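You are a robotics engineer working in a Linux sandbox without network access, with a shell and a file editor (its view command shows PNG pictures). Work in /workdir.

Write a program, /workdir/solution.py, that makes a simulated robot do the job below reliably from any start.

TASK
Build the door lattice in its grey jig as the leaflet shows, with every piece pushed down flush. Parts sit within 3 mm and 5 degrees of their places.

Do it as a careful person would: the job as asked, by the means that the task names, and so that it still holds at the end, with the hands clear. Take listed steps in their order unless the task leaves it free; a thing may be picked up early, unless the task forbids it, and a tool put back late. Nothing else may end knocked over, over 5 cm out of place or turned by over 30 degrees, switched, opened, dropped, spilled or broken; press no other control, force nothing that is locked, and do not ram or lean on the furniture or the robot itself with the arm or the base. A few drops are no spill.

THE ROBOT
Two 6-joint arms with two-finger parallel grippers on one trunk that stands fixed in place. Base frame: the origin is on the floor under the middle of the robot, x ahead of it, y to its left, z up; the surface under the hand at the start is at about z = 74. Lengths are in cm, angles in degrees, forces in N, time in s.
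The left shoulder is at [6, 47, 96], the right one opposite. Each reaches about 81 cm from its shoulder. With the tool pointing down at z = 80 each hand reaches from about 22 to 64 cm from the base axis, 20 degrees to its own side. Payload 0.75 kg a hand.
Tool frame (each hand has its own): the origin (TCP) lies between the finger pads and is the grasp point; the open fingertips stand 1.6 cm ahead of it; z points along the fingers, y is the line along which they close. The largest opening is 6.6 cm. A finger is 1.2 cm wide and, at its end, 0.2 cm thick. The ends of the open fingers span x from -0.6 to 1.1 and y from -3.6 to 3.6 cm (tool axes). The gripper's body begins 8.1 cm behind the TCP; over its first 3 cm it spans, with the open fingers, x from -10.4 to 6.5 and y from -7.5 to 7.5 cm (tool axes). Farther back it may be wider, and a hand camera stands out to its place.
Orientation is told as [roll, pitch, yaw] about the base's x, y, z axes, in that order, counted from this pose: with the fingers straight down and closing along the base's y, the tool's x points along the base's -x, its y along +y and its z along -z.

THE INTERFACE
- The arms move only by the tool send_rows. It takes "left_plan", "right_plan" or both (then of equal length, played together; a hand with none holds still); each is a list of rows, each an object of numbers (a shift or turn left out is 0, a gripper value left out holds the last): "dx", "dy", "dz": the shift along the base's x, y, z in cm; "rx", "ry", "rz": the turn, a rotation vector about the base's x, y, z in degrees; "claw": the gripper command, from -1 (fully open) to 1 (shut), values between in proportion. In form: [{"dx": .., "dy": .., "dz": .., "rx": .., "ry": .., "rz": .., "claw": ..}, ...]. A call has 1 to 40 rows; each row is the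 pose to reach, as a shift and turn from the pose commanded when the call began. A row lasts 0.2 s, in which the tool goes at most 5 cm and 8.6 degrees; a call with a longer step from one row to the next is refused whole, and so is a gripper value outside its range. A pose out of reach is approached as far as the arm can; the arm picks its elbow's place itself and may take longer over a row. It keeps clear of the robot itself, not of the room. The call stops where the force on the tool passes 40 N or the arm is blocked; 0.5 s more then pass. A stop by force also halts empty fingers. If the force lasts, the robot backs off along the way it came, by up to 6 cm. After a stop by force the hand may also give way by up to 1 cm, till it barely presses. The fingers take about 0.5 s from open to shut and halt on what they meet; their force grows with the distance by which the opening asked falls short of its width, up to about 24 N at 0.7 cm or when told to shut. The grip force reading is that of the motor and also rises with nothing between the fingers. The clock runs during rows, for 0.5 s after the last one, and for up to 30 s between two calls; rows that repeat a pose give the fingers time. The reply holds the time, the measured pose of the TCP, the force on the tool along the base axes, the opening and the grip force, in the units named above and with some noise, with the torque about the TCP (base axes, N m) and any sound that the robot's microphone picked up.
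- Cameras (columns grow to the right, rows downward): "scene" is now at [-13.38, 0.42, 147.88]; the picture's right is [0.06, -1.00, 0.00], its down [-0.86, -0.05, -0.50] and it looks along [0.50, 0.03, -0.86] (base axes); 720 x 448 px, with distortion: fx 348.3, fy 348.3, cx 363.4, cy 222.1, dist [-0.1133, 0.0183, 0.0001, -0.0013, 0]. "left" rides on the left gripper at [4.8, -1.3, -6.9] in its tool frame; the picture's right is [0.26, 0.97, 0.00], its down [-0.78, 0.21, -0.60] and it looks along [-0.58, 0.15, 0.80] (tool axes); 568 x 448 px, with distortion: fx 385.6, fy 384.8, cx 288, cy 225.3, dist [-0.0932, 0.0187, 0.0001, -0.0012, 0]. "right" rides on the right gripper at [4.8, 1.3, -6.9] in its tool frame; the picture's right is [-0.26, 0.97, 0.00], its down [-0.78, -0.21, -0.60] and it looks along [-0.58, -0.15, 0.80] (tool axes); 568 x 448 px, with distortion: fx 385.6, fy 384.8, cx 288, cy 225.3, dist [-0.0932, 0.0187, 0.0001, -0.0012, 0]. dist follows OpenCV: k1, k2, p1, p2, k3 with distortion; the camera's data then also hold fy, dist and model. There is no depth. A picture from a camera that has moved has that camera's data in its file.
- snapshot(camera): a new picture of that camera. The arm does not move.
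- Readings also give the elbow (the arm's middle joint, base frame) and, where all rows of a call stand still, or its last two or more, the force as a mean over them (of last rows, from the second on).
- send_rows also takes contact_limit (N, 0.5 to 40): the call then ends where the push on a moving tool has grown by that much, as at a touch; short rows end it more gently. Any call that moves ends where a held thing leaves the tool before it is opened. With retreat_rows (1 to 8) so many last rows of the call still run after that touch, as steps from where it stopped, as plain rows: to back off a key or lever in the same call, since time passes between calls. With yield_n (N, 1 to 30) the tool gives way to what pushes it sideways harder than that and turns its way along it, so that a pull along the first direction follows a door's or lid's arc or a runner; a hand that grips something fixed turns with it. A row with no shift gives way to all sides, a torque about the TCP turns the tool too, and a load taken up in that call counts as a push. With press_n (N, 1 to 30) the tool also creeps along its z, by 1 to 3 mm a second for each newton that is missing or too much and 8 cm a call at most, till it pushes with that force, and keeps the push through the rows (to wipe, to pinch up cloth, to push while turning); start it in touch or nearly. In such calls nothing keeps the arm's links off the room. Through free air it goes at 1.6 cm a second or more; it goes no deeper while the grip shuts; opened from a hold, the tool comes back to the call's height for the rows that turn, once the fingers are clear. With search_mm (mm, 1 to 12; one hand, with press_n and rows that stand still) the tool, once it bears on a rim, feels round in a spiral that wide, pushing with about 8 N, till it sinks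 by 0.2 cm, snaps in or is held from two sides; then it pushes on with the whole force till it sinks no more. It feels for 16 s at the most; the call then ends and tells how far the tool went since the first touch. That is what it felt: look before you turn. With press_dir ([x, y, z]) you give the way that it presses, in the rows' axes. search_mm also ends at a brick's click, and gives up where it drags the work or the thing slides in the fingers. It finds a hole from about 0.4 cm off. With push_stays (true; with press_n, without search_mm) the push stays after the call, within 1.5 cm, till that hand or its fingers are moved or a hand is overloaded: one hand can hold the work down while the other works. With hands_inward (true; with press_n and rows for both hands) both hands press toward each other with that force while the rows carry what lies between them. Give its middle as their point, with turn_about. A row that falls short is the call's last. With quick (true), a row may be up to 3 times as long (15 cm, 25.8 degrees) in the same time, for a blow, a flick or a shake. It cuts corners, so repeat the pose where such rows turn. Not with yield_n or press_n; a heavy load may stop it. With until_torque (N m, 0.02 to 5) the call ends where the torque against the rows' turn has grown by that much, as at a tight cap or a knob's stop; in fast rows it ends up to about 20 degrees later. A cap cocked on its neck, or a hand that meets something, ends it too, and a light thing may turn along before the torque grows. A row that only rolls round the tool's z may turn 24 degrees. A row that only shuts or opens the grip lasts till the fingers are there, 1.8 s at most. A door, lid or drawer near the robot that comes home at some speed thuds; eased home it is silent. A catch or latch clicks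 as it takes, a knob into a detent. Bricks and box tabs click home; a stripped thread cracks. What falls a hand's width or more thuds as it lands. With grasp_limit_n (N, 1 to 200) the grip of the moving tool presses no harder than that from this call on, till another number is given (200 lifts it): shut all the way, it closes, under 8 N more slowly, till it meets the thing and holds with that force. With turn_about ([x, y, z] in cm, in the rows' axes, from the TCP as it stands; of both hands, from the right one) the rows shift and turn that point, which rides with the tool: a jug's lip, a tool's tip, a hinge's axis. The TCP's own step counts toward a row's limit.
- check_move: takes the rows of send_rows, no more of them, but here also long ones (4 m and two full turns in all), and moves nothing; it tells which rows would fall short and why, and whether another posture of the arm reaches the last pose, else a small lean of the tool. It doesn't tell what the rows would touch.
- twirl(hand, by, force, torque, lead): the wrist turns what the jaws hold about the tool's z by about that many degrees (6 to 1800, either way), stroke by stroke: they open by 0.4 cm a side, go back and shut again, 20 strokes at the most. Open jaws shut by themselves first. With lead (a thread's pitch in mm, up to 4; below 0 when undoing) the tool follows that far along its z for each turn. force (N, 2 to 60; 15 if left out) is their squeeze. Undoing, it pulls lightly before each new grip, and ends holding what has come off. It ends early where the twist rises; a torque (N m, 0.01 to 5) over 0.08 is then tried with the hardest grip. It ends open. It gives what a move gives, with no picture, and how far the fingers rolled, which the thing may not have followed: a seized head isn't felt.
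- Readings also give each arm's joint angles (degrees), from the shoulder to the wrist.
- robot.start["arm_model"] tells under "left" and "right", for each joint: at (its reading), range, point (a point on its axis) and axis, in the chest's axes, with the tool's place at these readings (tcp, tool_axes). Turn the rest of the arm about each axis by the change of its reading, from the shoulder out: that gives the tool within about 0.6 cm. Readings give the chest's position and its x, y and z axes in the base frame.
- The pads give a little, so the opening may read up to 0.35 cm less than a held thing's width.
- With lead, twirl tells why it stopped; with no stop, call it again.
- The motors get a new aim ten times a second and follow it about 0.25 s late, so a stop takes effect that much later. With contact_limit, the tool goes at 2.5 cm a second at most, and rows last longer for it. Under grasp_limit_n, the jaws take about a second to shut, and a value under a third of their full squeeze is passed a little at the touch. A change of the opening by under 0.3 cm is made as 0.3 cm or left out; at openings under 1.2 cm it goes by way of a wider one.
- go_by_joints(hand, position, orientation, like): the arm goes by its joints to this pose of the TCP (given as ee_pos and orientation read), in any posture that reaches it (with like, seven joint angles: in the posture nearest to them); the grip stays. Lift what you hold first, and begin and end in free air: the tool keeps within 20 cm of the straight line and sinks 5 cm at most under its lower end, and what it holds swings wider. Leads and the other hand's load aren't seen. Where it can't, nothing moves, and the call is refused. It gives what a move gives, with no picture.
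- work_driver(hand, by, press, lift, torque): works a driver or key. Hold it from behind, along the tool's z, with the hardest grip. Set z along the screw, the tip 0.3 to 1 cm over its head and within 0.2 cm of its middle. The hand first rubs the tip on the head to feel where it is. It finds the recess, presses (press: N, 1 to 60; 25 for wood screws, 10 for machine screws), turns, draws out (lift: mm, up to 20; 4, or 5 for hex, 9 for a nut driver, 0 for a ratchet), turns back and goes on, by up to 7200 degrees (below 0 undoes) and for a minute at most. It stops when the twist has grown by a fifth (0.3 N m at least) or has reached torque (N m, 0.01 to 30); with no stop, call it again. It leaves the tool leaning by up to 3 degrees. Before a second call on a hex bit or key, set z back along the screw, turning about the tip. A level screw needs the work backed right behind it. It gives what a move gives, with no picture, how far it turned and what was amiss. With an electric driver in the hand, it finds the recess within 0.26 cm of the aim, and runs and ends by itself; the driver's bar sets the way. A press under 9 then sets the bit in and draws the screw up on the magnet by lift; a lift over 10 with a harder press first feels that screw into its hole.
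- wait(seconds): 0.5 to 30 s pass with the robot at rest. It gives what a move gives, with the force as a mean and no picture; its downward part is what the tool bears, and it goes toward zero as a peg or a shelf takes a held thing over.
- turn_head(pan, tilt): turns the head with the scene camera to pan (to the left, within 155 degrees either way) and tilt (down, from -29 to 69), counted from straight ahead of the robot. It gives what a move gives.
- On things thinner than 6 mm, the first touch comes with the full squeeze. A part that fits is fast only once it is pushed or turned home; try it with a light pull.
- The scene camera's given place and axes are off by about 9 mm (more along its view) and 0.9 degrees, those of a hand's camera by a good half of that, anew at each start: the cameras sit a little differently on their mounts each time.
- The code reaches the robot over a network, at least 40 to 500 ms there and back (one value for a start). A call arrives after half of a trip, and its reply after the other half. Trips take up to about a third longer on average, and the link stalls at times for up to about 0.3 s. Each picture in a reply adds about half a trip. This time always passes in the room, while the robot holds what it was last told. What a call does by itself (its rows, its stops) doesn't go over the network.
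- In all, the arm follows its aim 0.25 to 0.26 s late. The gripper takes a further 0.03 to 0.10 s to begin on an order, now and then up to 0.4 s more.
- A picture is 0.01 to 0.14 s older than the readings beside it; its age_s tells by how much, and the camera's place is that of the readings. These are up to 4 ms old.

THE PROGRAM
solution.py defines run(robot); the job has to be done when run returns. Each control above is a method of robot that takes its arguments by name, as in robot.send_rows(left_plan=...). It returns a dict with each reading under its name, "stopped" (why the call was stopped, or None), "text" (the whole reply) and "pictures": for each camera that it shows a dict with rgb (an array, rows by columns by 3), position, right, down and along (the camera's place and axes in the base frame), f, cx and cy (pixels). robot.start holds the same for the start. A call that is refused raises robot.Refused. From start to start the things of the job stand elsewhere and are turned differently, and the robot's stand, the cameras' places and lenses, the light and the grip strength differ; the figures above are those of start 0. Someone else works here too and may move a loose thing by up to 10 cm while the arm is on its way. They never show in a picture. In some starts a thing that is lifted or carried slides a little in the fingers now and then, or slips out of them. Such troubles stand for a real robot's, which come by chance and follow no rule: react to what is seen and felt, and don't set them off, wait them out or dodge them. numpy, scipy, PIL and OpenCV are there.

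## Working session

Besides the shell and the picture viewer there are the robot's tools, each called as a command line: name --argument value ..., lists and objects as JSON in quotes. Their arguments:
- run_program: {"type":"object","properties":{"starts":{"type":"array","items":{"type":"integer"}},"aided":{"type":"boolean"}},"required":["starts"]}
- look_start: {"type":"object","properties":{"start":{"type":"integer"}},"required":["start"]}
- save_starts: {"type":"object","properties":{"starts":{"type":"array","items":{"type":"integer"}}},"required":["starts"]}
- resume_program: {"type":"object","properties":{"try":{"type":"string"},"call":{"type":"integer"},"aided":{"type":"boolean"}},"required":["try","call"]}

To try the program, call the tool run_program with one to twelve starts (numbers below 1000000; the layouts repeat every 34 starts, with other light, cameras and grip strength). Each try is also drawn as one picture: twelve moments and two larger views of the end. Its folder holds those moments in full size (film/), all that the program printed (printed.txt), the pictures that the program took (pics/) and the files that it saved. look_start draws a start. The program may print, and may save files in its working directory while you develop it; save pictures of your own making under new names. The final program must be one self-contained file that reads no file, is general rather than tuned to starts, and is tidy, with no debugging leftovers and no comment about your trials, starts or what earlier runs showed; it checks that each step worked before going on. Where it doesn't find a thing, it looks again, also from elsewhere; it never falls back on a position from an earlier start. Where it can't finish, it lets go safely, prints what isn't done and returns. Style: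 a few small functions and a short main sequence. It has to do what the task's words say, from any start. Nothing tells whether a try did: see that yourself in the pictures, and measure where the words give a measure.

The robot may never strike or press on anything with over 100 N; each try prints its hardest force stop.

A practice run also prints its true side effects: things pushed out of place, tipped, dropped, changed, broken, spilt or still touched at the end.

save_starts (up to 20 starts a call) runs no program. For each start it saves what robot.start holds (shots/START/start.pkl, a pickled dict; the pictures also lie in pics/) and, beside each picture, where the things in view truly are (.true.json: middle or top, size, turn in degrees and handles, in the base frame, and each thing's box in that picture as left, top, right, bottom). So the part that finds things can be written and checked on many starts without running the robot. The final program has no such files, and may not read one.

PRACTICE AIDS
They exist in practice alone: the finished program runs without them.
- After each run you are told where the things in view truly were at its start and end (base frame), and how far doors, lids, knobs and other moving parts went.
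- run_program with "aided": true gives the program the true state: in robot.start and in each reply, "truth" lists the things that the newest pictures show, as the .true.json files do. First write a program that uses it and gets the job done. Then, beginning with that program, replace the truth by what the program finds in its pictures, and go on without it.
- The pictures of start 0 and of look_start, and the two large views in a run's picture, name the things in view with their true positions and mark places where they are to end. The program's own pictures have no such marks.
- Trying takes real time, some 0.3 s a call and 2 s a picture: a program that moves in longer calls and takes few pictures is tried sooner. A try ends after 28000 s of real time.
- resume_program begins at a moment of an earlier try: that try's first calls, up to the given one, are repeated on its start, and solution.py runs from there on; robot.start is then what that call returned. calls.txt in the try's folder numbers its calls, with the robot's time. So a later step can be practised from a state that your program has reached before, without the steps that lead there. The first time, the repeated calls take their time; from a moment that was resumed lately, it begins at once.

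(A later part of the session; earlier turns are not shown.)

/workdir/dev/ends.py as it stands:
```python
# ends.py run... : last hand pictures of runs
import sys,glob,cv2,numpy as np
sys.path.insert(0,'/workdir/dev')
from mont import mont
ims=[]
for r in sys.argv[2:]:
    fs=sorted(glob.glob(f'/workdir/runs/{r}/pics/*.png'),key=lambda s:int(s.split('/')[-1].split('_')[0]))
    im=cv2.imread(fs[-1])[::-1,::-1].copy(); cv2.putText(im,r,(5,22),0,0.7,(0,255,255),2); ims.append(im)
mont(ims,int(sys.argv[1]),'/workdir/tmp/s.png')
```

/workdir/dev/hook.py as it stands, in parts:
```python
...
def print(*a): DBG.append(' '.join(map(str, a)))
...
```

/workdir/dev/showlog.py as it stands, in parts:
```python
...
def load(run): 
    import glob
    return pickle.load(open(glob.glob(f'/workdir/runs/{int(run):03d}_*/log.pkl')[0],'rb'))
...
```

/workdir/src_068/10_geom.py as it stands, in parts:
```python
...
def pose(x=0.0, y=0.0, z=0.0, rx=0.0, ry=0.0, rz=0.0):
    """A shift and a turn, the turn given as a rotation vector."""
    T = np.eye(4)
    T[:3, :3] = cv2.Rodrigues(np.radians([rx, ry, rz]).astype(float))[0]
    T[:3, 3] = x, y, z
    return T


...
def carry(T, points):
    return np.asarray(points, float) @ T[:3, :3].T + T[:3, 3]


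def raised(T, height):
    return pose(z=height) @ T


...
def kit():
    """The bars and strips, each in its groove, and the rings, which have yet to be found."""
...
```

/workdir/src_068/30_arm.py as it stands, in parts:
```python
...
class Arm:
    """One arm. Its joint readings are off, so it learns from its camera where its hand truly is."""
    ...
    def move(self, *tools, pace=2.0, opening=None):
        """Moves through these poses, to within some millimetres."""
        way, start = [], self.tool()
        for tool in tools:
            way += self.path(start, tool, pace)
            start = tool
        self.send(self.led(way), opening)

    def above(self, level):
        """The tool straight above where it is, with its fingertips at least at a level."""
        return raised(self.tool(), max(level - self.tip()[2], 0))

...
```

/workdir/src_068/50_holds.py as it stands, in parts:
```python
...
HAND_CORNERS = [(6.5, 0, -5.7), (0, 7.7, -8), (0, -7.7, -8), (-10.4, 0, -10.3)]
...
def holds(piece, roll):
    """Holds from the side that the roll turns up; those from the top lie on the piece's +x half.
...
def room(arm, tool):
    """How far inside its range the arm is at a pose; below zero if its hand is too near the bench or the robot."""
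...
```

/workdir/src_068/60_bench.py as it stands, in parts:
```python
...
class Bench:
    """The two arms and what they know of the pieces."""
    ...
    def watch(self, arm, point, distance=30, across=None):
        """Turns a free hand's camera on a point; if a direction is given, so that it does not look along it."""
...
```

run_program --starts '[22,23,24,25,26,27,28,29,30,31,32,33]'

```text
start 22: the program ran to its end; ended at 935 s after 361 calls; force stops 0; side effects: none; picture: runs/069_start22/film.png
truly, at the start (base frame, cm): 
truly, at the end (base frame, cm): 
bar 1: bar 1 is not in the fingers
bar 1: bar 1 is not in the fingers
bar 1: bar 1 is not in the fingers
bar 1: bar 1 is not in the fingers
bar 1: bar 1 is not in the fingers
bar 1: bar 1 is not in the fingers
bar 1: bar 1 is not in the fingers
bar 1: bar 1 is not in the fingers
bar 1: bar 1 is not in the fingers
bar 1: bar 1 is not in the fingers
bar 1: bar 1 is not in the fingers
Stopped: bar 1 does not go in.
Not flush in the jig: bar 1, bar 2, bar 3, bar 4, bar 5, bar 6, bar 7, bar 8, strip 1, strip 2, strip 3, strip 4, strip 5, strip 6, strip 7, strip 8, ring 1, ring 2, ring 3, ring 4.

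start 23: the program ran to its end; ended at 2302 s after 1242 calls; force stops 0; side effects: none; picture: runs/069_start23/film.png
truly, at the start (base frame, cm): 
truly, at the end (base frame, cm): frame bar middle [66.5, -3.0, 76.0], turned -90.0 degrees; lattice strip middle [59.6, -3.0, 76.0], turned -90.0 degrees; lattice strip middle [53.0, -3.0, 76.0], turned -90.0 degrees; frame bar middle [46.1, -3.0, 76.0], turned -90.0 degrees; frame bar middle [56.3, 7.2, 76.0], turned 0.0 degrees; lattice strip middle [56.3, 0.3, 76.0], turned 0.0 degrees; lattice strip middle [56.3, -6.3, 76.0], turned -180.0 degrees; frame bar middle [56.3, -13.2, 76.0], turned -180.0 degrees; diagonal brace middle [62.9, 3.6, 76.0], turned 45.0 degrees; diagonal brace middle [62.9, 3.6, 76.0], turned 135.0 degrees; diagonal brace middle [62.9, -9.6, 76.0], turned -45.0 degrees; diagonal brace middle [62.9, -9.6, 76.0], turned 45.0 degrees; diagonal brace middle [49.7, 3.6, 76.0], turned 135.0 degrees; diagonal brace middle [49.7, 3.6, 76.0], turned 45.0 degrees; diagonal brace middle [49.7, -9.6, 76.0], turned 45.0 degrees; diagonal brace middle [49.7, -9.6, 76.0], turned -45.0 degrees
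All pieces sit flush in the jig.

start 24: the program ran to its end; ended at 2486 s after 1353 calls; force stops 0; side effects: none; picture: runs/069_start24/film.png
truly, at the start (base frame, cm): 
truly, at the end (base frame, cm): 
Stopped: strip 1 does not go in.
Not flush in the jig: strip 1, strip 2, strip 3, strip 4, strip 5, strip 6, strip 7, strip 8, ring 1, ring 2, ring 3, ring 4.

start 25: the program ran to its end; ended at 2387 s after 1239 calls; force stops 0; side effects: none; picture: runs/069_start25/film.png
truly, at the start (base frame, cm): 
truly, at the end (base frame, cm): frame bar middle [66.5, -3.0, 76.0], turned -90.0 degrees; lattice strip middle [59.6, -3.0, 76.0], turned -90.0 degrees; lattice strip middle [53.0, -3.0, 76.0], turned -90.0 degrees; frame bar middle [46.1, -3.0, 76.0], turned -90.0 degrees; frame bar middle [56.3, 7.2, 76.0], turned 0.0 degrees; lattice strip middle [56.3, 0.3, 76.0], turned 0.0 degrees; lattice strip middle [56.3, -6.3, 76.0], turned 180.0 degrees; frame bar middle [56.3, -13.2, 76.0], turned -180.0 degrees; diagonal brace middle [62.9, 3.6, 76.0], turned 45.0 degrees; diagonal brace middle [62.9, 3.6, 76.0], turned 134.0 degrees; diagonal brace middle [62.9, -9.6, 76.0], turned -45.0 degrees; diagonal brace middle [62.9, -9.6, 76.0], turned 45.0 degrees; diagonal brace middle [49.7, 3.6, 76.0], turned 135.0 degrees; diagonal brace middle [49.7, 3.6, 76.0], turned 45.0 degrees; diagonal brace middle [49.7, -9.6, 76.0], turned 45.0 degrees; diagonal brace middle [49.7, -9.6, 76.0], turned -45.0 degrees
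All pieces sit flush in the jig.

start 26: the program ran to its end; ended at 2660 s after 1346 calls; force stops 0; side effects: none; picture: runs/069_start26/film.png
truly, at the start (base frame, cm): 
truly, at the end (base frame, cm): frame bar middle [66.5, -3.0, 76.0], turned -90.0 degrees; lattice strip middle [59.6, -3.0, 76.0], turned -90.0 degrees; lattice strip middle [53.0, -3.0, 76.0], turned -90.0 degrees; frame bar middle [46.1, -3.0, 76.0], turned -90.0 degrees; frame bar middle [56.3, 7.2, 76.1], turned 0.0 degrees; lattice strip middle [56.3, 0.3, 76.0], turned 0.0 degrees; lattice strip middle [56.3, -6.3, 76.0], turned 180.0 degrees; frame bar middle [56.3, -13.2, 76.0], turned 180.0 degrees; diagonal brace middle [62.9, 3.5, 76.0], turned 45.0 degrees; diagonal brace middle [62.9, 3.6, 76.1], turned 135.0 degrees; diagonal brace middle [62.9, -9.6, 76.0], turned -45.0 degrees; diagonal brace middle [62.9, -9.6, 76.0], turned 45.0 degrees; diagonal brace middle [49.7, 3.6, 76.0], turned 135.0 degrees; diagonal brace middle [49.7, 3.5, 76.0], turned 45.0 degrees; diagonal brace middle [49.7, -9.6, 76.0], turned 45.0 degrees; diagonal brace middle [49.7, -9.6, 76.0], turned -45.0 degrees
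All pieces sit flush in the jig.

start 27: the program ran to its end; ended at 2304 s after 1370 calls; force stops 0; side effects: none; picture: runs/069_start27/film.png
truly, at the start (base frame, cm): 
truly, at the end (base frame, cm): frame bar middle [66.5, -3.0, 76.0], turned -90.0 degrees; lattice strip middle [59.6, -3.0, 76.0], turned -90.0 degrees; lattice strip middle [53.0, -3.0, 76.0], turned -90.0 degrees; frame bar middle [46.1, -3.0, 76.0], turned -90.0 degrees; frame bar middle [56.3, 7.2, 76.1], turned 0.0 degrees; lattice strip middle [56.3, 0.3, 76.1], turned 0.0 degrees; lattice strip middle [56.3, -6.3, 76.1], turned -180.0 degrees; frame bar middle [56.3, -13.2, 76.0], turned 180.0 degrees; diagonal brace middle [62.9, 3.6, 76.0], turned 45.0 degrees; diagonal brace middle [62.9, 3.6, 76.0], turned 135.0 degrees; diagonal brace middle [62.9, -9.6, 76.1], turned -45.0 degrees; diagonal brace middle [62.9, -9.6, 76.1], turned 45.0 degrees; diagonal brace middle [49.7, 3.6, 76.1], turned 135.0 degrees; diagonal brace middle [49.7, 3.6, 76.1], turned 45.0 degrees; diagonal brace middle [49.8, -9.6, 76.0], turned 45.0 degrees; diagonal brace middle [49.8, -9.6, 76.0], turned -45.0 degrees
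All pieces sit flush in the jig.

start 28: the program ran to its end; ended at 2463 s after 1262 calls; force stops 1, the hardest at 40 N; side effects: none; picture: runs/069_start28/film.png
truly, at the start (base frame, cm): 
truly, at the end (base frame, cm): frame bar middle [66.5, -3.0, 76.0], turned -90.0 degrees; lattice strip middle [59.6, -3.0, 76.0], turned -90.0 degrees; lattice strip middle [53.0, -3.0, 76.0], turned -90.0 degrees; frame bar middle [46.1, -3.0, 76.0], turned -90.0 degrees; frame bar middle [56.3, 7.2, 76.1], turned 0.0 degrees; lattice strip middle [56.3, 0.3, 76.0], turned 0.0 degrees; lattice strip middle [56.3, -6.3, 76.0], turned 180.0 degrees; frame bar middle [56.3, -13.2, 76.0], turned 180.0 degrees; diagonal brace middle [62.8, 3.6, 76.0], turned 45.0 degrees; diagonal brace middle [62.8, 3.6, 76.0], turned 134.0 degrees; diagonal brace middle [62.8, -9.7, 76.0], turned -45.0 degrees; diagonal brace middle [62.8, -9.6, 76.0], turned 45.0 degrees; diagonal brace middle [49.7, 3.6, 76.0], turned 135.0 degrees; diagonal brace middle [49.7, 3.6, 76.0], turned 45.0 degrees; diagonal brace middle [49.7, -9.6, 76.0], turned 44.0 degrees; diagonal brace middle [49.7, -9.6, 76.0], turned -45.0 degrees
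strip 7: the left arm was stopped
All pieces sit flush in the jig.

start 29: the program ran to its end; ended at 2517 s after 1492 calls; force stops 0; side effects: none; picture: runs/069_start29/film.png
truly, at the start (base frame, cm): 
truly, at the end (base frame, cm): frame bar middle [66.5, -3.0, 76.0], turned -90.0 degrees; lattice strip middle [59.6, -3.0, 76.0], turned -90.0 degrees; lattice strip middle [53.0, -3.0, 76.0], turned -90.0 degrees; frame bar middle [46.1, -3.0, 76.0], turned -90.0 degrees; frame bar middle [56.3, 7.2, 76.0], turned 0.0 degrees; lattice strip middle [56.3, 0.3, 76.1], turned 0.0 degrees; lattice strip middle [56.3, -6.3, 76.1], turned -180.0 degrees; frame bar middle [56.3, -13.2, 76.1], turned -180.0 degrees; diagonal brace middle [62.9, 3.6, 76.0], turned 45.0 degrees; diagonal brace middle [62.9, 3.6, 76.0], turned 135.0 degrees; diagonal brace middle [62.9, -9.6, 76.0], turned -45.0 degrees; diagonal brace middle [62.9, -9.5, 76.0], turned 45.0 degrees; diagonal brace middle [49.7, 3.6, 76.0], turned 135.0 degrees; diagonal brace middle [49.7, 3.6, 76.0], turned 45.0 degrees; diagonal brace middle [49.7, -9.6, 76.1], turned 45.0 degrees; diagonal brace middle [49.7, -9.6, 76.0], turned -45.0 degrees
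bar 1: bar 1 is not in the fingers
bar 7: the right arm was stopped
All pieces sit flush in the jig.

start 30: the program ran to its end; ended at 2930 s after 1492 calls; force stops 0; side effects: none; picture: runs/069_start30/film.png
truly, at the start (base frame, cm): 
truly, at the end (base frame, cm): frame bar middle [66.5, -3.0, 76.0], turned -90.0 degrees; lattice strip middle [59.6, -3.0, 76.0], turned -90.0 degrees; lattice strip middle [53.0, -3.0, 76.0], turned -90.0 degrees; frame bar middle [46.1, -3.0, 76.0], turned -90.0 degrees; frame bar middle [56.3, 7.2, 76.0], turned 0.0 degrees; lattice strip middle [56.3, 0.3, 76.0], turned 0.0 degrees; lattice strip middle [56.3, -6.3, 76.0], turned 180.0 degrees; frame bar middle [56.3, -13.2, 76.0], turned 180.0 degrees; diagonal brace middle [62.9, 3.6, 76.0], turned 45.0 degrees; diagonal brace middle [62.9, 3.6, 76.0], turned 134.0 degrees; diagonal brace middle [62.9, -9.6, 76.0], turned -46.0 degrees; diagonal brace middle [62.8, -9.6, 76.0], turned 45.0 degrees; diagonal brace middle [49.7, 3.6, 76.0], turned 135.0 degrees; diagonal brace middle [49.7, 3.6, 76.0], turned 45.0 degrees; diagonal brace middle [49.7, -9.6, 76.0], turned 45.0 degrees; diagonal brace middle [49.7, -9.6, 76.0], turned -45.0 degrees
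strip 2: strip 2 is not in the fingers
strip 2: strip 2 is not in the fingers
All pieces sit flush in the jig.

start 31: the program ran to its end; ended at 2332 s after 1301 calls; force stops 0; side effects: none; picture: runs/069_start31/film.png
truly, at the start (base frame, cm): 
truly, at the end (base frame, cm): frame bar middle [66.5, -3.0, 76.0], turned -90.0 degrees; lattice strip middle [59.6, -3.0, 76.0], turned -90.0 degrees; lattice strip middle [53.0, -3.0, 76.0], turned -90.0 degrees; frame bar middle [46.1, -3.0, 76.0], turned -90.0 degrees; frame bar middle [56.3, 7.2, 76.0], turned 0.0 degrees; lattice strip middle [56.3, 0.3, 76.0], turned 0.0 degrees; lattice strip middle [56.3, -6.3, 76.0], turned -180.0 degrees; frame bar middle [56.3, -13.2, 76.0], turned 180.0 degrees; diagonal brace middle [62.8, 3.6, 76.0], turned 45.0 degrees; diagonal brace middle [62.8, 3.6, 76.0], turned 135.0 degrees; diagonal brace middle [62.9, -9.6, 76.0], turned -45.0 degrees; diagonal brace middle [62.8, -9.6, 76.0], turned 45.0 degrees; diagonal brace middle [49.7, 3.6, 76.0], turned 135.0 degrees; diagonal brace middle [49.7, 3.6, 76.0], turned 45.0 degrees; diagonal brace middle [49.7, -9.6, 76.0], turned 45.0 degrees; diagonal brace middle [49.7, -9.6, 76.0], turned 135.0 degrees
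All pieces sit flush in the jig.

start 32: the program ran to its end; ended at 2536 s after 1231 calls; force stops 0; side effects: none; picture: runs/069_start32/film.png
truly, at the start (base frame, cm): 
truly, at the end (base frame, cm): frame bar middle [66.5, -2.9, 76.0], turned -90.0 degrees; lattice strip middle [59.6, -3.0, 76.0], turned -90.0 degrees; lattice strip middle [53.0, -3.0, 76.0], turned -90.0 degrees; frame bar middle [46.1, -2.9, 76.0], turned -90.0 degrees; frame bar middle [56.3, 7.3, 76.0], turned 0.0 degrees; lattice strip middle [56.3, 0.3, 76.1], turned 0.0 degrees; lattice strip middle [56.3, -6.2, 76.1], turned -180.0 degrees; frame bar middle [56.3, -13.2, 76.1], turned -180.0 degrees; diagonal brace middle [62.9, 3.6, 76.0], turned 45.0 degrees; diagonal brace middle [62.9, 3.7, 76.0], turned 135.0 degrees; diagonal brace middle [62.9, -9.5, 76.0], turned -45.0 degrees; diagonal brace middle [62.9, -9.5, 76.0], turned 45.0 degrees; diagonal brace middle [49.7, 3.6, 76.0], turned 134.0 degrees; diagonal brace middle [49.7, 3.7, 76.0], turned 45.0 degrees; diagonal brace middle [49.7, -9.5, 76.0], turned 45.0 degrees; diagonal brace middle [49.7, -9.5, 76.1], turned -45.0 degrees
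All pieces sit flush in the jig.

start 33: the program ran to its end; ended at 2716 s after 1298 calls; force stops 0; side effects: none; picture: runs/069_start33/film.png
truly, at the start (base frame, cm): 
truly, at the end (base frame, cm): frame bar middle [66.5, -3.0, 76.0], turned -90.0 degrees; lattice strip middle [59.6, -3.0, 76.0], turned -90.0 degrees; lattice strip middle [53.0, -3.0, 76.0], turned -90.0 degrees; frame bar middle [46.1, -3.0, 76.0], turned -90.0 degrees; frame bar middle [56.3, 7.2, 76.0], turned 0.0 degrees; lattice strip middle [56.3, 0.3, 76.1], turned 0.0 degrees; lattice strip middle [56.3, -6.3, 76.1], turned -180.0 degrees; frame bar middle [56.3, -13.2, 76.0], turned 180.0 degrees; diagonal brace middle [62.8, 3.6, 76.0], turned 45.0 degrees; diagonal brace middle [62.8, 3.6, 76.0], turned 135.0 degrees; diagonal brace middle [62.8, -9.6, 76.0], turned -46.0 degrees; diagonal brace middle [62.9, -9.6, 76.0], turned 45.0 degrees; diagonal brace middle [49.7, 3.6, 76.0], turned 135.0 degrees; diagonal brace middle [49.7, 3.6, 76.0], turned 45.0 degrees; diagonal brace middle [49.7, -9.6, 76.0], turned 45.0 degrees; diagonal brace middle [49.7, -9.6, 76.0], turned -45.0 degrees
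bar 1: bar 1 is not in the fingers
All pieces sit flush in the jig.
```

```bash
cd /workdir; cp solution.py tmp/solution_069.py; cmp solution.py runs/069_start22/solution.py; python3 dev/ends.py 4 069_start23 069_start25 069_start26 069_start27 069_start28 069_start29 069_start30 069_start31 069_start32 069_start33 069_start22 069_start24
```

```text
(no output)
```

View /workdir/tmp/s.png

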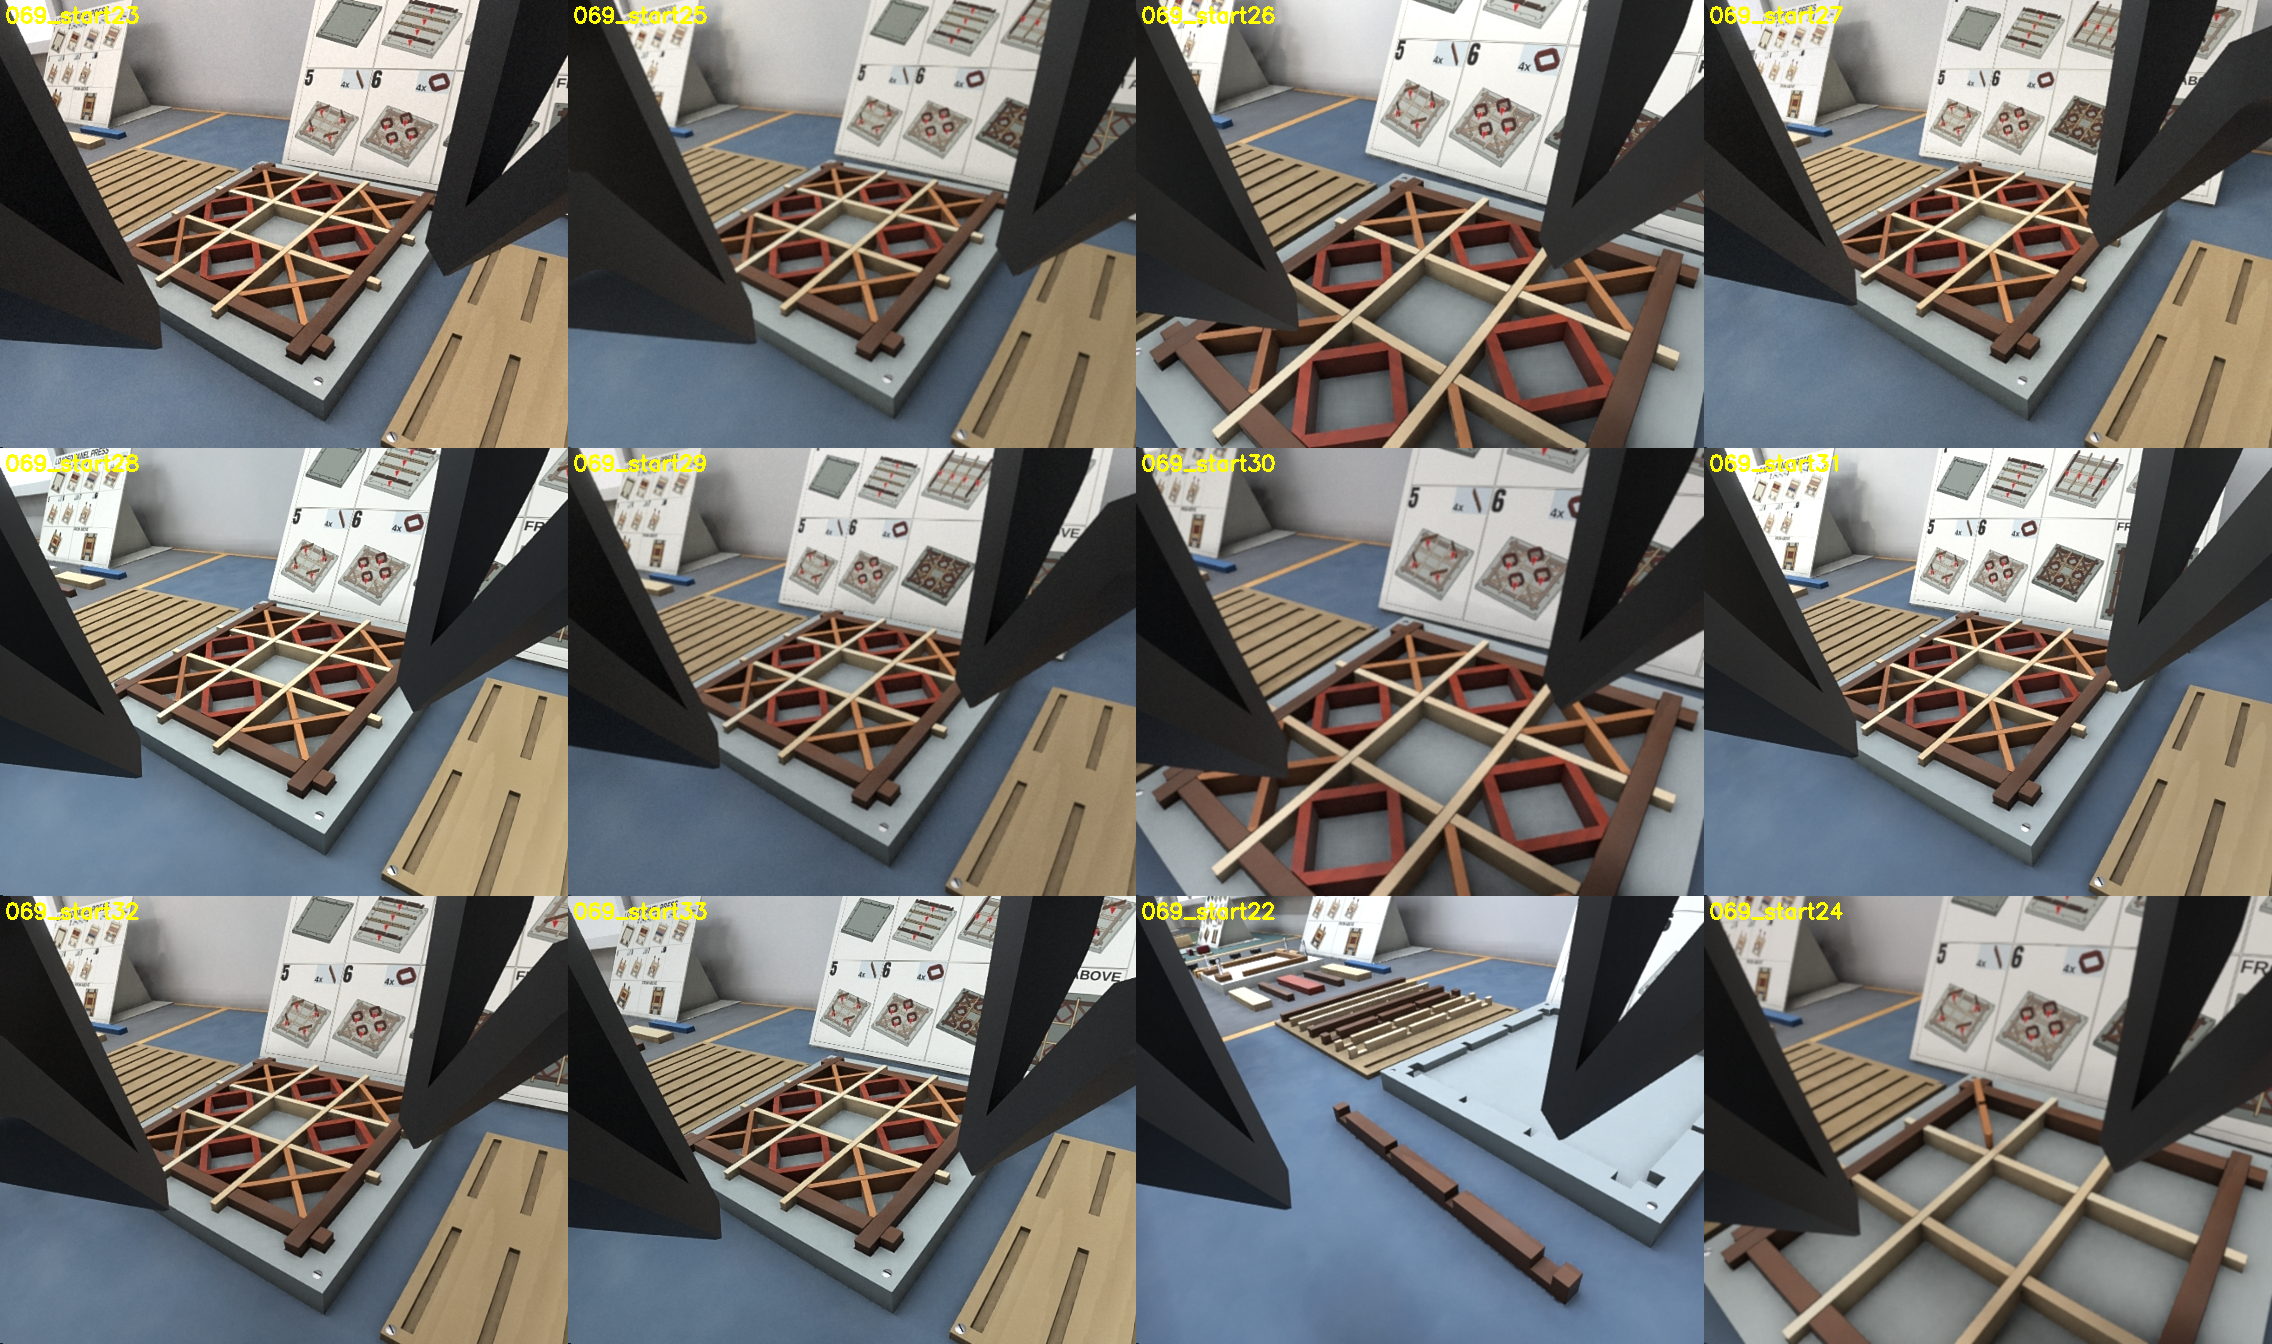

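```bash
cd /workdir; sed -n 55,135p runs/069_start22/calls.txt | cut -c1-220; ls runs/069_start22/pics | sed -n 15,50p | tr '\n' ' '
```

```text
55 103.1 s send_rows
56 104.3 s send_rows
57 105.6 s send_rows
58 106.8 s send_rows
59 107.8 s send_rows
60 113.0 s send_rows
61 114.8 s send_rows
62 117.1 s send_rows
63 118.3 s send_rows
64 118.7 s snapshot
65 122.2 s send_rows
66 124.7 s send_rows
67 126.5 s send_rows
68 128.6 s send_rows
69 130.9 s send_rows
70 132.9 s send_rows
71 134.6 s send_rows
72 139.6 s send_rows
73 142.5 s send_rows
74 143.8 s send_rows
75 144.1 s snapshot
76 145.7 s send_rows
77 146.1 s snapshot
78 153.9 s send_rows
79 155.7 s send_rows
80 157.6 s send_rows
81 159.7 s send_rows
82 161.3 s send_rows
83 163.7 s send_rows
84 168.1 s send_rows
85 170.0 s send_rows
86 171.3 s send_rows
87 171.6 s snapshot
88 176.2 s send_rows
89 183.7 s send_rows
90 192.2 s send_rows
91 199.9 s send_rows
92 206.9 s send_rows
93 209.8 s send_rows
94 211.9 s send_rows
95 213.5 s send_rows
96 216.8 s send_rows
97 218.4 s send_rows
98 221.5 s send_rows
99 224.4 s send_rows
100 225.6 s send_rows
101 226.0 s snapshot
102 227.5 s send_rows
103 227.8 s snapshot
104 230.7 s send_rows
105 232.6 s send_rows
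106 233.8 s send_rows
107 234.1 s snapshot
108 235.6 s send_rows
109 236.0 s snapshot
110 239.3 s send_rows
111 241.4 s send_rows
112 242.7 s send_rows
113 243.0 s snapshot
114 247.7 s send_rows
115 254.8 s send_rows
116 263.5 s send_rows
117 271.0 s send_rows
118 277.7 s send_rows
119 280.5 s send_rows
120 282.6 s send_rows
121 284.3 s send_rows
122 287.8 s send_rows
123 289.2 s send_rows
124 292.2 s send_rows
125 295.1 s send_rows
126 296.4 s send_rows
127 296.7 s snapshot
128 298.2 s send_rows
129 298.5 s snapshot
130 301.5 s send_rows
131 303.4 s send_rows
132 304.8 s send_rows
133 305.2 s snapshot
134 306.7 s send_rows
135 307.1 s snapshot
015_left.json 015_left.png 018_left.json 018_left.png 021_left.json 021_left.png 023_left.json 023_left.png 026_left.json 026_left.png 029_left.json 029_left.png 046_right.json 046_right.png 048_right.json 048_right.png 051_right.json 051_right.png 053_right.json 053_right.png 056_right.json 056_right.png 059_right.json 059_right.png 061_right.json 061_right.png 064_right.json 064_right.png 067_right.json 067_right.png 082_left.json 082_left.png 096_right.json 096_right.png 098_left.json 098_left.png 
```

```bash
cd /workdir; cat > dev/fb3.py <<'E'
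import sys,glob,pickle,os
src=''.join(open(f).read() for f in sorted(glob.glob('/workdir/src/[1-8]*.py')))
exec(src); np.set_printoptions(precision=1,suppress=True,linewidth=200)
for f in sorted(glob.glob('tmp/fb_*.pkl'))[:6]:
    S=pickle.load(open(f,'rb')); b=Bench.__new__(Bench); b.pieces=kit(); b.arms=[]
    for d in S['arms']:
        a=Arm.__new__(Arm); vars(a).update(d); b.arms.append(a)
    p=b.pieces[0]; p.at=pose(-19,0,-1.3,rz=90); a=b.arms[1]
    def send(aims,opening=None,**k):
        a.q=a.last[-1]; a.aim=a.q
    def led(way,forces=0): a.last=np.array(way); return way
    a.send=send; a.led=led; a.stopped=False
    for h in holds(p,0):
        if h.in_lap and h.key[3]==90 and 34<=h.lean<=47:
            b.watch(a,p.at[:3,3],24); q0=a.q.copy()
            grasp=p.at@p.turns[1]@h.tool
            a.move(a.above(4),raised(grasp,5.3),raised(grasp,2))
            print(f[7:-4],h.lean,len(a.last),q0,a.q,'min',a.last.min(0),'max',a.last.max(0),'room',round(room(a,grasp),1), carry(a.jig@grasp,HAND_CORNERS).ravel())
E
python3 dev/fb3.py; for r in 068_start21 069_start29 069_start33 069_start23 069_start25; do echo $r; awk 'NR>=80&&NR<=125{printf "%s:%.1f%s ",$1,$2-p,($4=="snapshot"?"S":"")} {p=$2}' runs/$r/calls.txt; echo; done
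```

```text
063_start147 34 15 [ 53.2  14.2 119.    6.4  31.7 -20. ] [ 58.   30.1 111.9 -60.   34.8 105. ] min [ 53.2  14.2 111.3 -60.   31.7 -20. ] max [ 58.   30.1 119.    6.4  37.6 105. ] room 10.7 [ 25.8 -15.3  77.8  30.   -7.6  83.3  29.8 -23.   83.3  37.2 -15.4  91. ]
063_start147 38 15 [ 53.2  14.2 119.    6.4  31.7 -20. ] [ 59.6  30.6 113.4 -68.7  36.2 114.6] min [ 53.2  14.2 111.9 -68.7  31.7 -20. ] max [ 59.6  30.6 119.    6.4  38.4 114.6] room 11.6 [ 25.6 -15.3  77.1  29.4  -7.6  82.9  29.2 -23.   82.9  36.1 -15.4  91.2]
063_start147 41 16 [ 53.2  14.2 119.    6.4  31.7 -20. ] [ 60.8  31.2 114.4 -74.6  37.9 121.2] min [ 53.2  14.2 112.1 -74.6  31.7 -20. ] max [ 60.8  31.2 119.    6.4  39.5 121.2] room 12.6 [ 25.5 -15.3  76.7  29.   -7.6  82.7  28.8 -23.   82.7  35.2 -15.4  91.2]
063_start147 44 16 [ 53.2  14.2 119.    6.4  31.7 -20. ] [ 61.9  31.9 115.3 -79.9  39.9 127.2] min [ 53.2  14.2 112.  -79.9  31.7 -20. ] max [ 61.9  31.9 119.    6.4  41.1 127.2] room 13.7 [ 25.4 -15.3  76.2  28.6  -7.6  82.4  28.4 -23.   82.4  34.4 -15.4  91.2]
063_start147 47 16 [ 53.2  14.2 119.    6.4  31.7 -20. ] [ 63.1  32.8 116.1 -84.5  42.3 132.6] min [ 53.2  14.2 111.9 -84.5  31.7 -20. ] max [ 63.1  32.8 119.    6.4  43.  132.6] room 15.0 [ 25.4 -15.3  75.7  28.2  -7.6  82.   28.  -23.   82.   33.5 -15.4  91.2]
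063_start172 34 15 [ 53.   13.  119.2   4.5  32.8 -18.8] [ 59.   30.5 111.3 -61.2  35.5 106.9] min [ 53.   13.  110.8 -61.2  32.8 -18.8] max [ 59.   30.5 119.2   4.5  38.4 106.9] room 11.1 [ 29.6 -12.9  77.8  33.6  -5.2  83.3  33.8 -20.6  83.3  41.1 -12.8  91. ]
063_start172 38 15 [ 53.   13.  119.2   4.5  32.8 -18.8] [ 60.6  31.1 112.8 -69.7  37.  116.3] min [ 53.   13.  111.6 -69.7  32.8 -18.8] max [ 60.6  31.1 119.2   4.5  39.1 116.3] room 12.0 [ 29.5 -12.9  77.1  33.1  -5.2  82.9  33.3 -20.6  82.9  39.9 -12.8  91.2]
063_start172 41 16 [ 53.   13.  119.2   4.5  32.8 -18.8] [ 61.8  31.6 113.8 -75.5  38.6 122.8] min [ 53.   13.  111.8 -75.5  32.8 -18.8] max [ 61.8  31.6 119.2   4.5  40.3 122.8] room 12.9 [ 29.4 -12.9  76.7  32.7  -5.2  82.7  32.9 -20.6  82.7  39.1 -12.8  91.2]
063_start172 44 16 [ 53.   13.  119.2   4.5  32.8 -18.8] [ 63.   32.4 114.7 -80.7  40.6 128.7] min [ 53.   13.  111.8 -80.7  32.8 -18.8] max [ 63.   32.4 119.2   4.5  41.8 128.7] room 14.0 [ 29.3 -12.9  76.2  32.3  -5.2  82.4  32.5 -20.6  82.4  38.2 -12.8  91.2]
063_start172 47 16 [ 53.   13.  119.2   4.5  32.8 -18.8] [ 64.1  33.2 115.4 -85.2  42.9 134. ] min [ 53.   13.  111.7 -85.2  32.8 -18.8] max [ 64.1  33.2 119.2   4.5  43.8 134. ] room 15.3 [ 29.2 -12.9  75.7  31.9  -5.2  82.   32.1 -20.6  82.   37.4 -12.8  91.2]
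063_start173 34 15 [ 52.9  13.  119.1   7.   30.6 -18.4] [ 58.5  29.5 113.4 -60.4  33.1 108.9] min [ 52.9  13.  112.5 -60.4  30.6 -18.4] max [ 58.5  29.5 119.1   7.   35.8 108.9] room 9.9 [ 30.5 -14.5  77.8  34.5  -6.7  83.3  34.7 -22.1  83.3  41.9 -14.3  91. ]
063_start173 38 15 [ 52.9  13.  119.1   7.   30.6 -18.4] [ 60.1  30.1 114.9 -68.8  34.8 118.2] min [ 52.9  13.  112.9 -68.8  30.6 -18.4] max [ 60.1  30.1 119.1   7.   36.8 118.2] room 10.9 [ 30.3 -14.5  77.1  33.9  -6.7  82.9  34.1 -22.1  82.9  40.8 -14.3  91.2]
063_start173 41 16 [ 52.9  13.  119.1   7.   30.6 -18.4] [ 61.3  30.7 115.9 -74.5  36.5 124.6] min [ 52.9  13.  113.  -74.5  30.6 -18.4] max [ 61.3  30.7 119.1   7.   38.1 124.6] room 11.9 [ 30.2 -14.5  76.7  33.5  -6.7  82.7  33.7 -22.1  82.7  40.  -14.4  91.2]
063_start173 44 16 [ 52.9  13.  119.1   7.   30.6 -18.4] [ 62.5  31.5 116.7 -79.5  38.6 130.4] min [ 52.9  13.  112.9 -79.5  30.6 -18.4] max [ 62.5  31.5 119.1   7.   39.8 130.4] room 13.1 [ 30.1 -14.5  76.2  33.1  -6.7  82.4  33.3 -22.1  82.4  39.1 -14.4  91.2]
063_start173 47 17 [ 52.9  13.  119.1   7.   30.6 -18.4] [ 63.6  32.4 117.4 -83.9  41.1 135.5] min [ 52.9  13.  112.7 -83.9  30.6 -18.4] max [ 63.6  32.4 119.1   7.   41.8 135.5] room 14.4 [ 30.1 -14.5  75.7  32.8  -6.7  82.   32.9 -22.1  82.   38.2 -14.4  91.2]
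063_start174 34 15 [ 54.   13.6 119.7   5.8  30.3 -15.2] [ 59.1  30.2 112.2 -60.6  34.2 110.9] min [ 54.   13.6 111.6 -60.6  30.3 -15.2] max [ 59.1  30.2 119.7   5.8  37.  110.9] room 10.4 [ 29.2 -15.5  77.8  33.3  -7.8  83.3  33.2 -23.2  83.3  40.6 -15.6  91. ]
063_start174 38 16 [ 54.   13.6 119.7   5.8  30.3 -15.2] [ 60.7  30.8 113.7 -69.1  35.8 120.2] min [ 54.   13.6 112.3 -69.1  30.3 -15.2] max [ 60.7  30.8 119.7   5.8  37.9 120.2] room 11.4 [ 29.  -15.5  77.1  32.8  -7.8  82.9  32.6 -23.2  82.9  39.5 -15.6  91.2]
063_start174 41 16 [ 54.   13.6 119.7   5.8  30.3 -15.2] [ 61.9  31.4 114.7 -74.7  37.4 126.6] min [ 54.   13.6 112.4 -74.7  30.3 -15.2] max [ 61.9  31.4 119.7   5.8  39.1 126.6] room 12.4 [ 28.9 -15.5  76.7  32.4  -7.8  82.7  32.2 -23.2  82.7  38.6 -15.6  91.2]
063_start174 44 16 [ 54.   13.6 119.7   5.8  30.3 -15.2] [ 63.1  32.2 115.5 -79.7  39.5 132.3] min [ 54.   13.6 112.5 -79.7  30.3 -15.2] max [ 63.1  32.2 119.7   5.8  40.7 132.3] room 13.5 [ 28.8 -15.5  76.2  32.   -7.8  82.4  31.8 -23.2  82.4  37.8 -15.6  91.2]
063_start174 47 17 [ 54.   13.6 119.7   5.8  30.3 -15.2] [ 64.2  33.1 116.2 -84.1  41.9 137.5] min [ 54.   13.6 112.3 -84.1  30.3 -15.2] max [ 64.2  33.1 119.7   5.8  42.7 137.5] room 14.8 [ 28.7 -15.5  75.7  31.6  -7.8  82.   31.4 -23.2  82.   36.9 -15.6  91.2]
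063_start175 34 15 [ 53.6  12.  121.3   5.9  27.4 -19.9] [ 60.2  29.5 113.7 -61.4  31.6 109.1] min [ 53.6  12.  113.1 -61.4  27.4 -19.9] max [ 60.2  29.5 121.3   5.9  34.3 109.1] room 9.1 [ 28.  -15.1  77.8  32.1  -7.4  83.3  32.1 -22.8  83.3  39.4 -15.1  91. ]
063_start175 38 16 [ 53.6  12.  121.3   5.9  27.4 -19.9] [ 61.9  30.2 115.1 -69.5  33.2 118.2] min [ 53.6  12.  113.7 -69.5  27.4 -19.9] max [ 61.9  30.2 121.3   5.9  35.4 118.2] room 10.1 [ 27.8 -15.1  77.1  31.5  -7.4  82.9  31.5 -22.8  82.9  38.3 -15.1  91.2]
063_start175 41 16 [ 53.6  12.  121.3   5.9  27.4 -19.9] [ 63.1  30.8 116.  -75.   35.  124.4] min [ 53.6  12.  113.9 -75.   27.4 -19.9] max [ 63.1  30.8 121.3   5.9  36.7 124.4] room 11.1 [ 27.7 -15.1  76.7  31.1  -7.4  82.7  31.1 -22.8  82.7  37.4 -15.1  91.2]
063_start175 44 16 [ 53.6  12.  121.3   5.9  27.4 -19.9] [ 64.3  31.6 116.8 -79.8  37.1 130. ] min [ 53.6  12.  113.9 -79.8  27.4 -19.9] max [ 64.3  31.6 121.3   5.9  38.4 130. ] room 12.3 [ 27.6 -15.1  76.2  30.7  -7.4  82.4  30.7 -22.8  82.4  36.6 -15.1  91.2]
063_start175 47 17 [ 53.6  12.  121.3   5.9  27.4 -19.9] [ 65.4  32.5 117.5 -84.   39.5 135. ] min [ 53.6  12.  113.7 -84.   27.4 -19.9] max [ 65.5  32.5 121.3   5.9  40.4 135. ] room 13.6 [ 27.6 -15.1  75.7  30.3  -7.4  82.   30.3 -22.8  82.   35.7 -15.1  91.2]
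063_start176 34 15 [ 54.1  13.4 119.    1.4  32.  -17.5] [ 59.7  30.5 111.8 -64.4  34.9 107.5] min [ 54.1  13.4 111.3 -64.4  32.  -17.5] max [ 59.7  30.5 119.    1.4  37.7 107.5] room 10.8 [ 28.  -16.1  77.8  32.1  -8.4  83.3  32.  -23.8  83.3  39.4 -16.2  91. ]
063_start176 38 15 [ 54.1  13.4 119.    1.4  32.  -17.5] [ 61.2  31.  113.4 -72.9  36.4 116.8] min [ 54.1  13.4 111.9 -72.9  32.  -17.5] max [ 61.3  31.  119.    1.4  38.5 116.8] room 11.7 [ 27.8 -16.1  77.1  31.6  -8.4  82.9  31.5 -23.8  82.9  38.3 -16.2  91.2]
063_start176 41 16 [ 54.1  13.4 119.    1.4  32.  -17.5] [ 62.4  31.6 114.4 -78.7  38.  123.2] min [ 54.1  13.4 112.1 -78.7  32.  -17.5] max [ 62.4  31.6 119.    1.4  39.7 123.2] room 12.7 [ 27.7 -16.1  76.7  31.2  -8.4  82.7  31.  -23.8  82.7  37.4 -16.2  91.2]
063_start176 44 16 [ 54.1  13.4 119.    1.4  32.  -17.5] [ 63.5  32.3 115.2 -83.8  40.1 129. ] min [ 54.1  13.4 112.1 -83.8  32.  -17.5] max [ 63.6  32.3 119.    1.4  41.3 129. ] room 13.8 [ 27.6 -16.1  76.2  30.8  -8.4  82.4  30.7 -23.8  82.4  36.6 -16.2  91.2]
063_start176 47 16 [ 54.1  13.4 119.    1.4  32.  -17.5] [ 64.6  33.2 116.  -88.3  42.4 134.3] min [ 54.1  13.4 111.9 -88.3  32.  -17.5] max [ 64.7  33.2 119.    1.4  43.2 134.3] room 15.1 [ 27.6 -16.1  75.7  30.4  -8.4  82.   30.3 -23.8  82.   35.7 -16.2  91.2]
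068_start21
80:1.6 81:2.2 82:4.3 83:1.6 84:1.2 85:0.3S 86:4.2 87:1.8 88:2.2 89:2.0 90:1.5 91:3.2 92:1.6 93:2.9 94:2.8 95:1.2 96:0.3S 97:1.4 98:0.3S 99:2.2 100:0.3S 101:1.3 102:0.3S 103:2.2 104:1.5 105:1.2 106:0.2S 107:1.5 108:0.3S 109:15.9 110:1.8 111:1.3 112:0.2S 113:1.4 114:0.2S 115:2.9 116:1.8 117:1.2 118:0.2S 119:4.4 120:1.8 121:2.2 122:2.0 123:1.5 124:4.8 125:3.0 
069_start29
80:1.7 81:1.2 82:2.0 83:4.1 84:1.4 85:1.0 86:0.0S 87:3.9 88:1.7 89:2.0 90:1.8 91:1.7 92:3.0 93:1.2 94:2.5 95:2.8 96:1.0 97:0.0S 98:1.1 99:0.0S 100:1.8 101:0.0S 102:1.1 103:0.0S 104:1.9 105:1.6 106:0.9 107:0.1S 108:1.1 109:0.0S 110:7.2 111:1.6 112:0.9 113:0.0S 114:1.1 115:0.1S 116:2.8 117:1.4 118:0.9 119:0.0S 120:4.0 121:2.0 122:2.0 123:1.8 124:1.4 125:4.6 
069_start33
80:2.3 81:4.5 82:1.7 83:1.4 84:0.4S 85:4.6 86:2.3 87:2.4 88:2.1 89:1.8 90:3.5 91:1.8 92:3.2 93:3.2 94:1.3 95:0.4S 96:1.6 97:0.5S 98:2.5 99:0.4S 100:1.6 101:0.5S 102:2.3 103:1.9 104:1.4 105:0.5S 106:1.6 107:0.5S 108:15.5 109:2.0 110:1.4 111:0.5S 112:1.7 113:0.4S 114:3.3 115:1.9 116:1.4 117:0.5S 118:4.6 119:2.2 120:2.3 121:2.2 122:1.8 123:5.2 124:3.4 125:1.4 
069_start23
80:1.9 81:1.6 82:2.2 83:4.2 84:1.6 85:1.1 86:0.3S 87:4.0 88:1.9 89:2.1 90:1.9 91:1.5 92:4.9 93:3.1 94:1.1 95:0.2S 96:1.3 97:0.2S 98:3.3 99:2.1 100:1.7 101:2.5 102:8.8 103:3.8 104:1.7 105:5.3 106:4.2 107:1.9 108:2.1 109:2.8 110:1.4 111:1.1 112:0.2S 113:1.4 114:0.2S 115:4.9 116:2.5 117:1.1 118:0.2S 119:3.4 120:1.7 121:1.7 122:2.2 123:1.9 124:2.0 125:1.9 
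069_start25
80:2.2 81:4.3 82:1.6 83:1.2 84:0.3S 85:4.4 86:2.1 87:1.8 88:2.2 89:2.2 90:2.0 91:1.6 92:5.0 93:3.0 94:1.2 95:0.3S 96:1.5 97:0.2S 98:3.4 99:9.1 100:3.7 101:1.8 102:5.4 103:4.2 104:4.3 105:4.2 106:2.0 107:2.2 108:2.8 109:1.4 110:1.2 111:0.2S 112:1.5 113:0.3S 114:4.9 115:2.4 116:1.2 117:0.3S 118:3.4 119:2.0 120:1.8 121:2.2 122:2.0 123:1.6 124:5.0 125:2.8 
```

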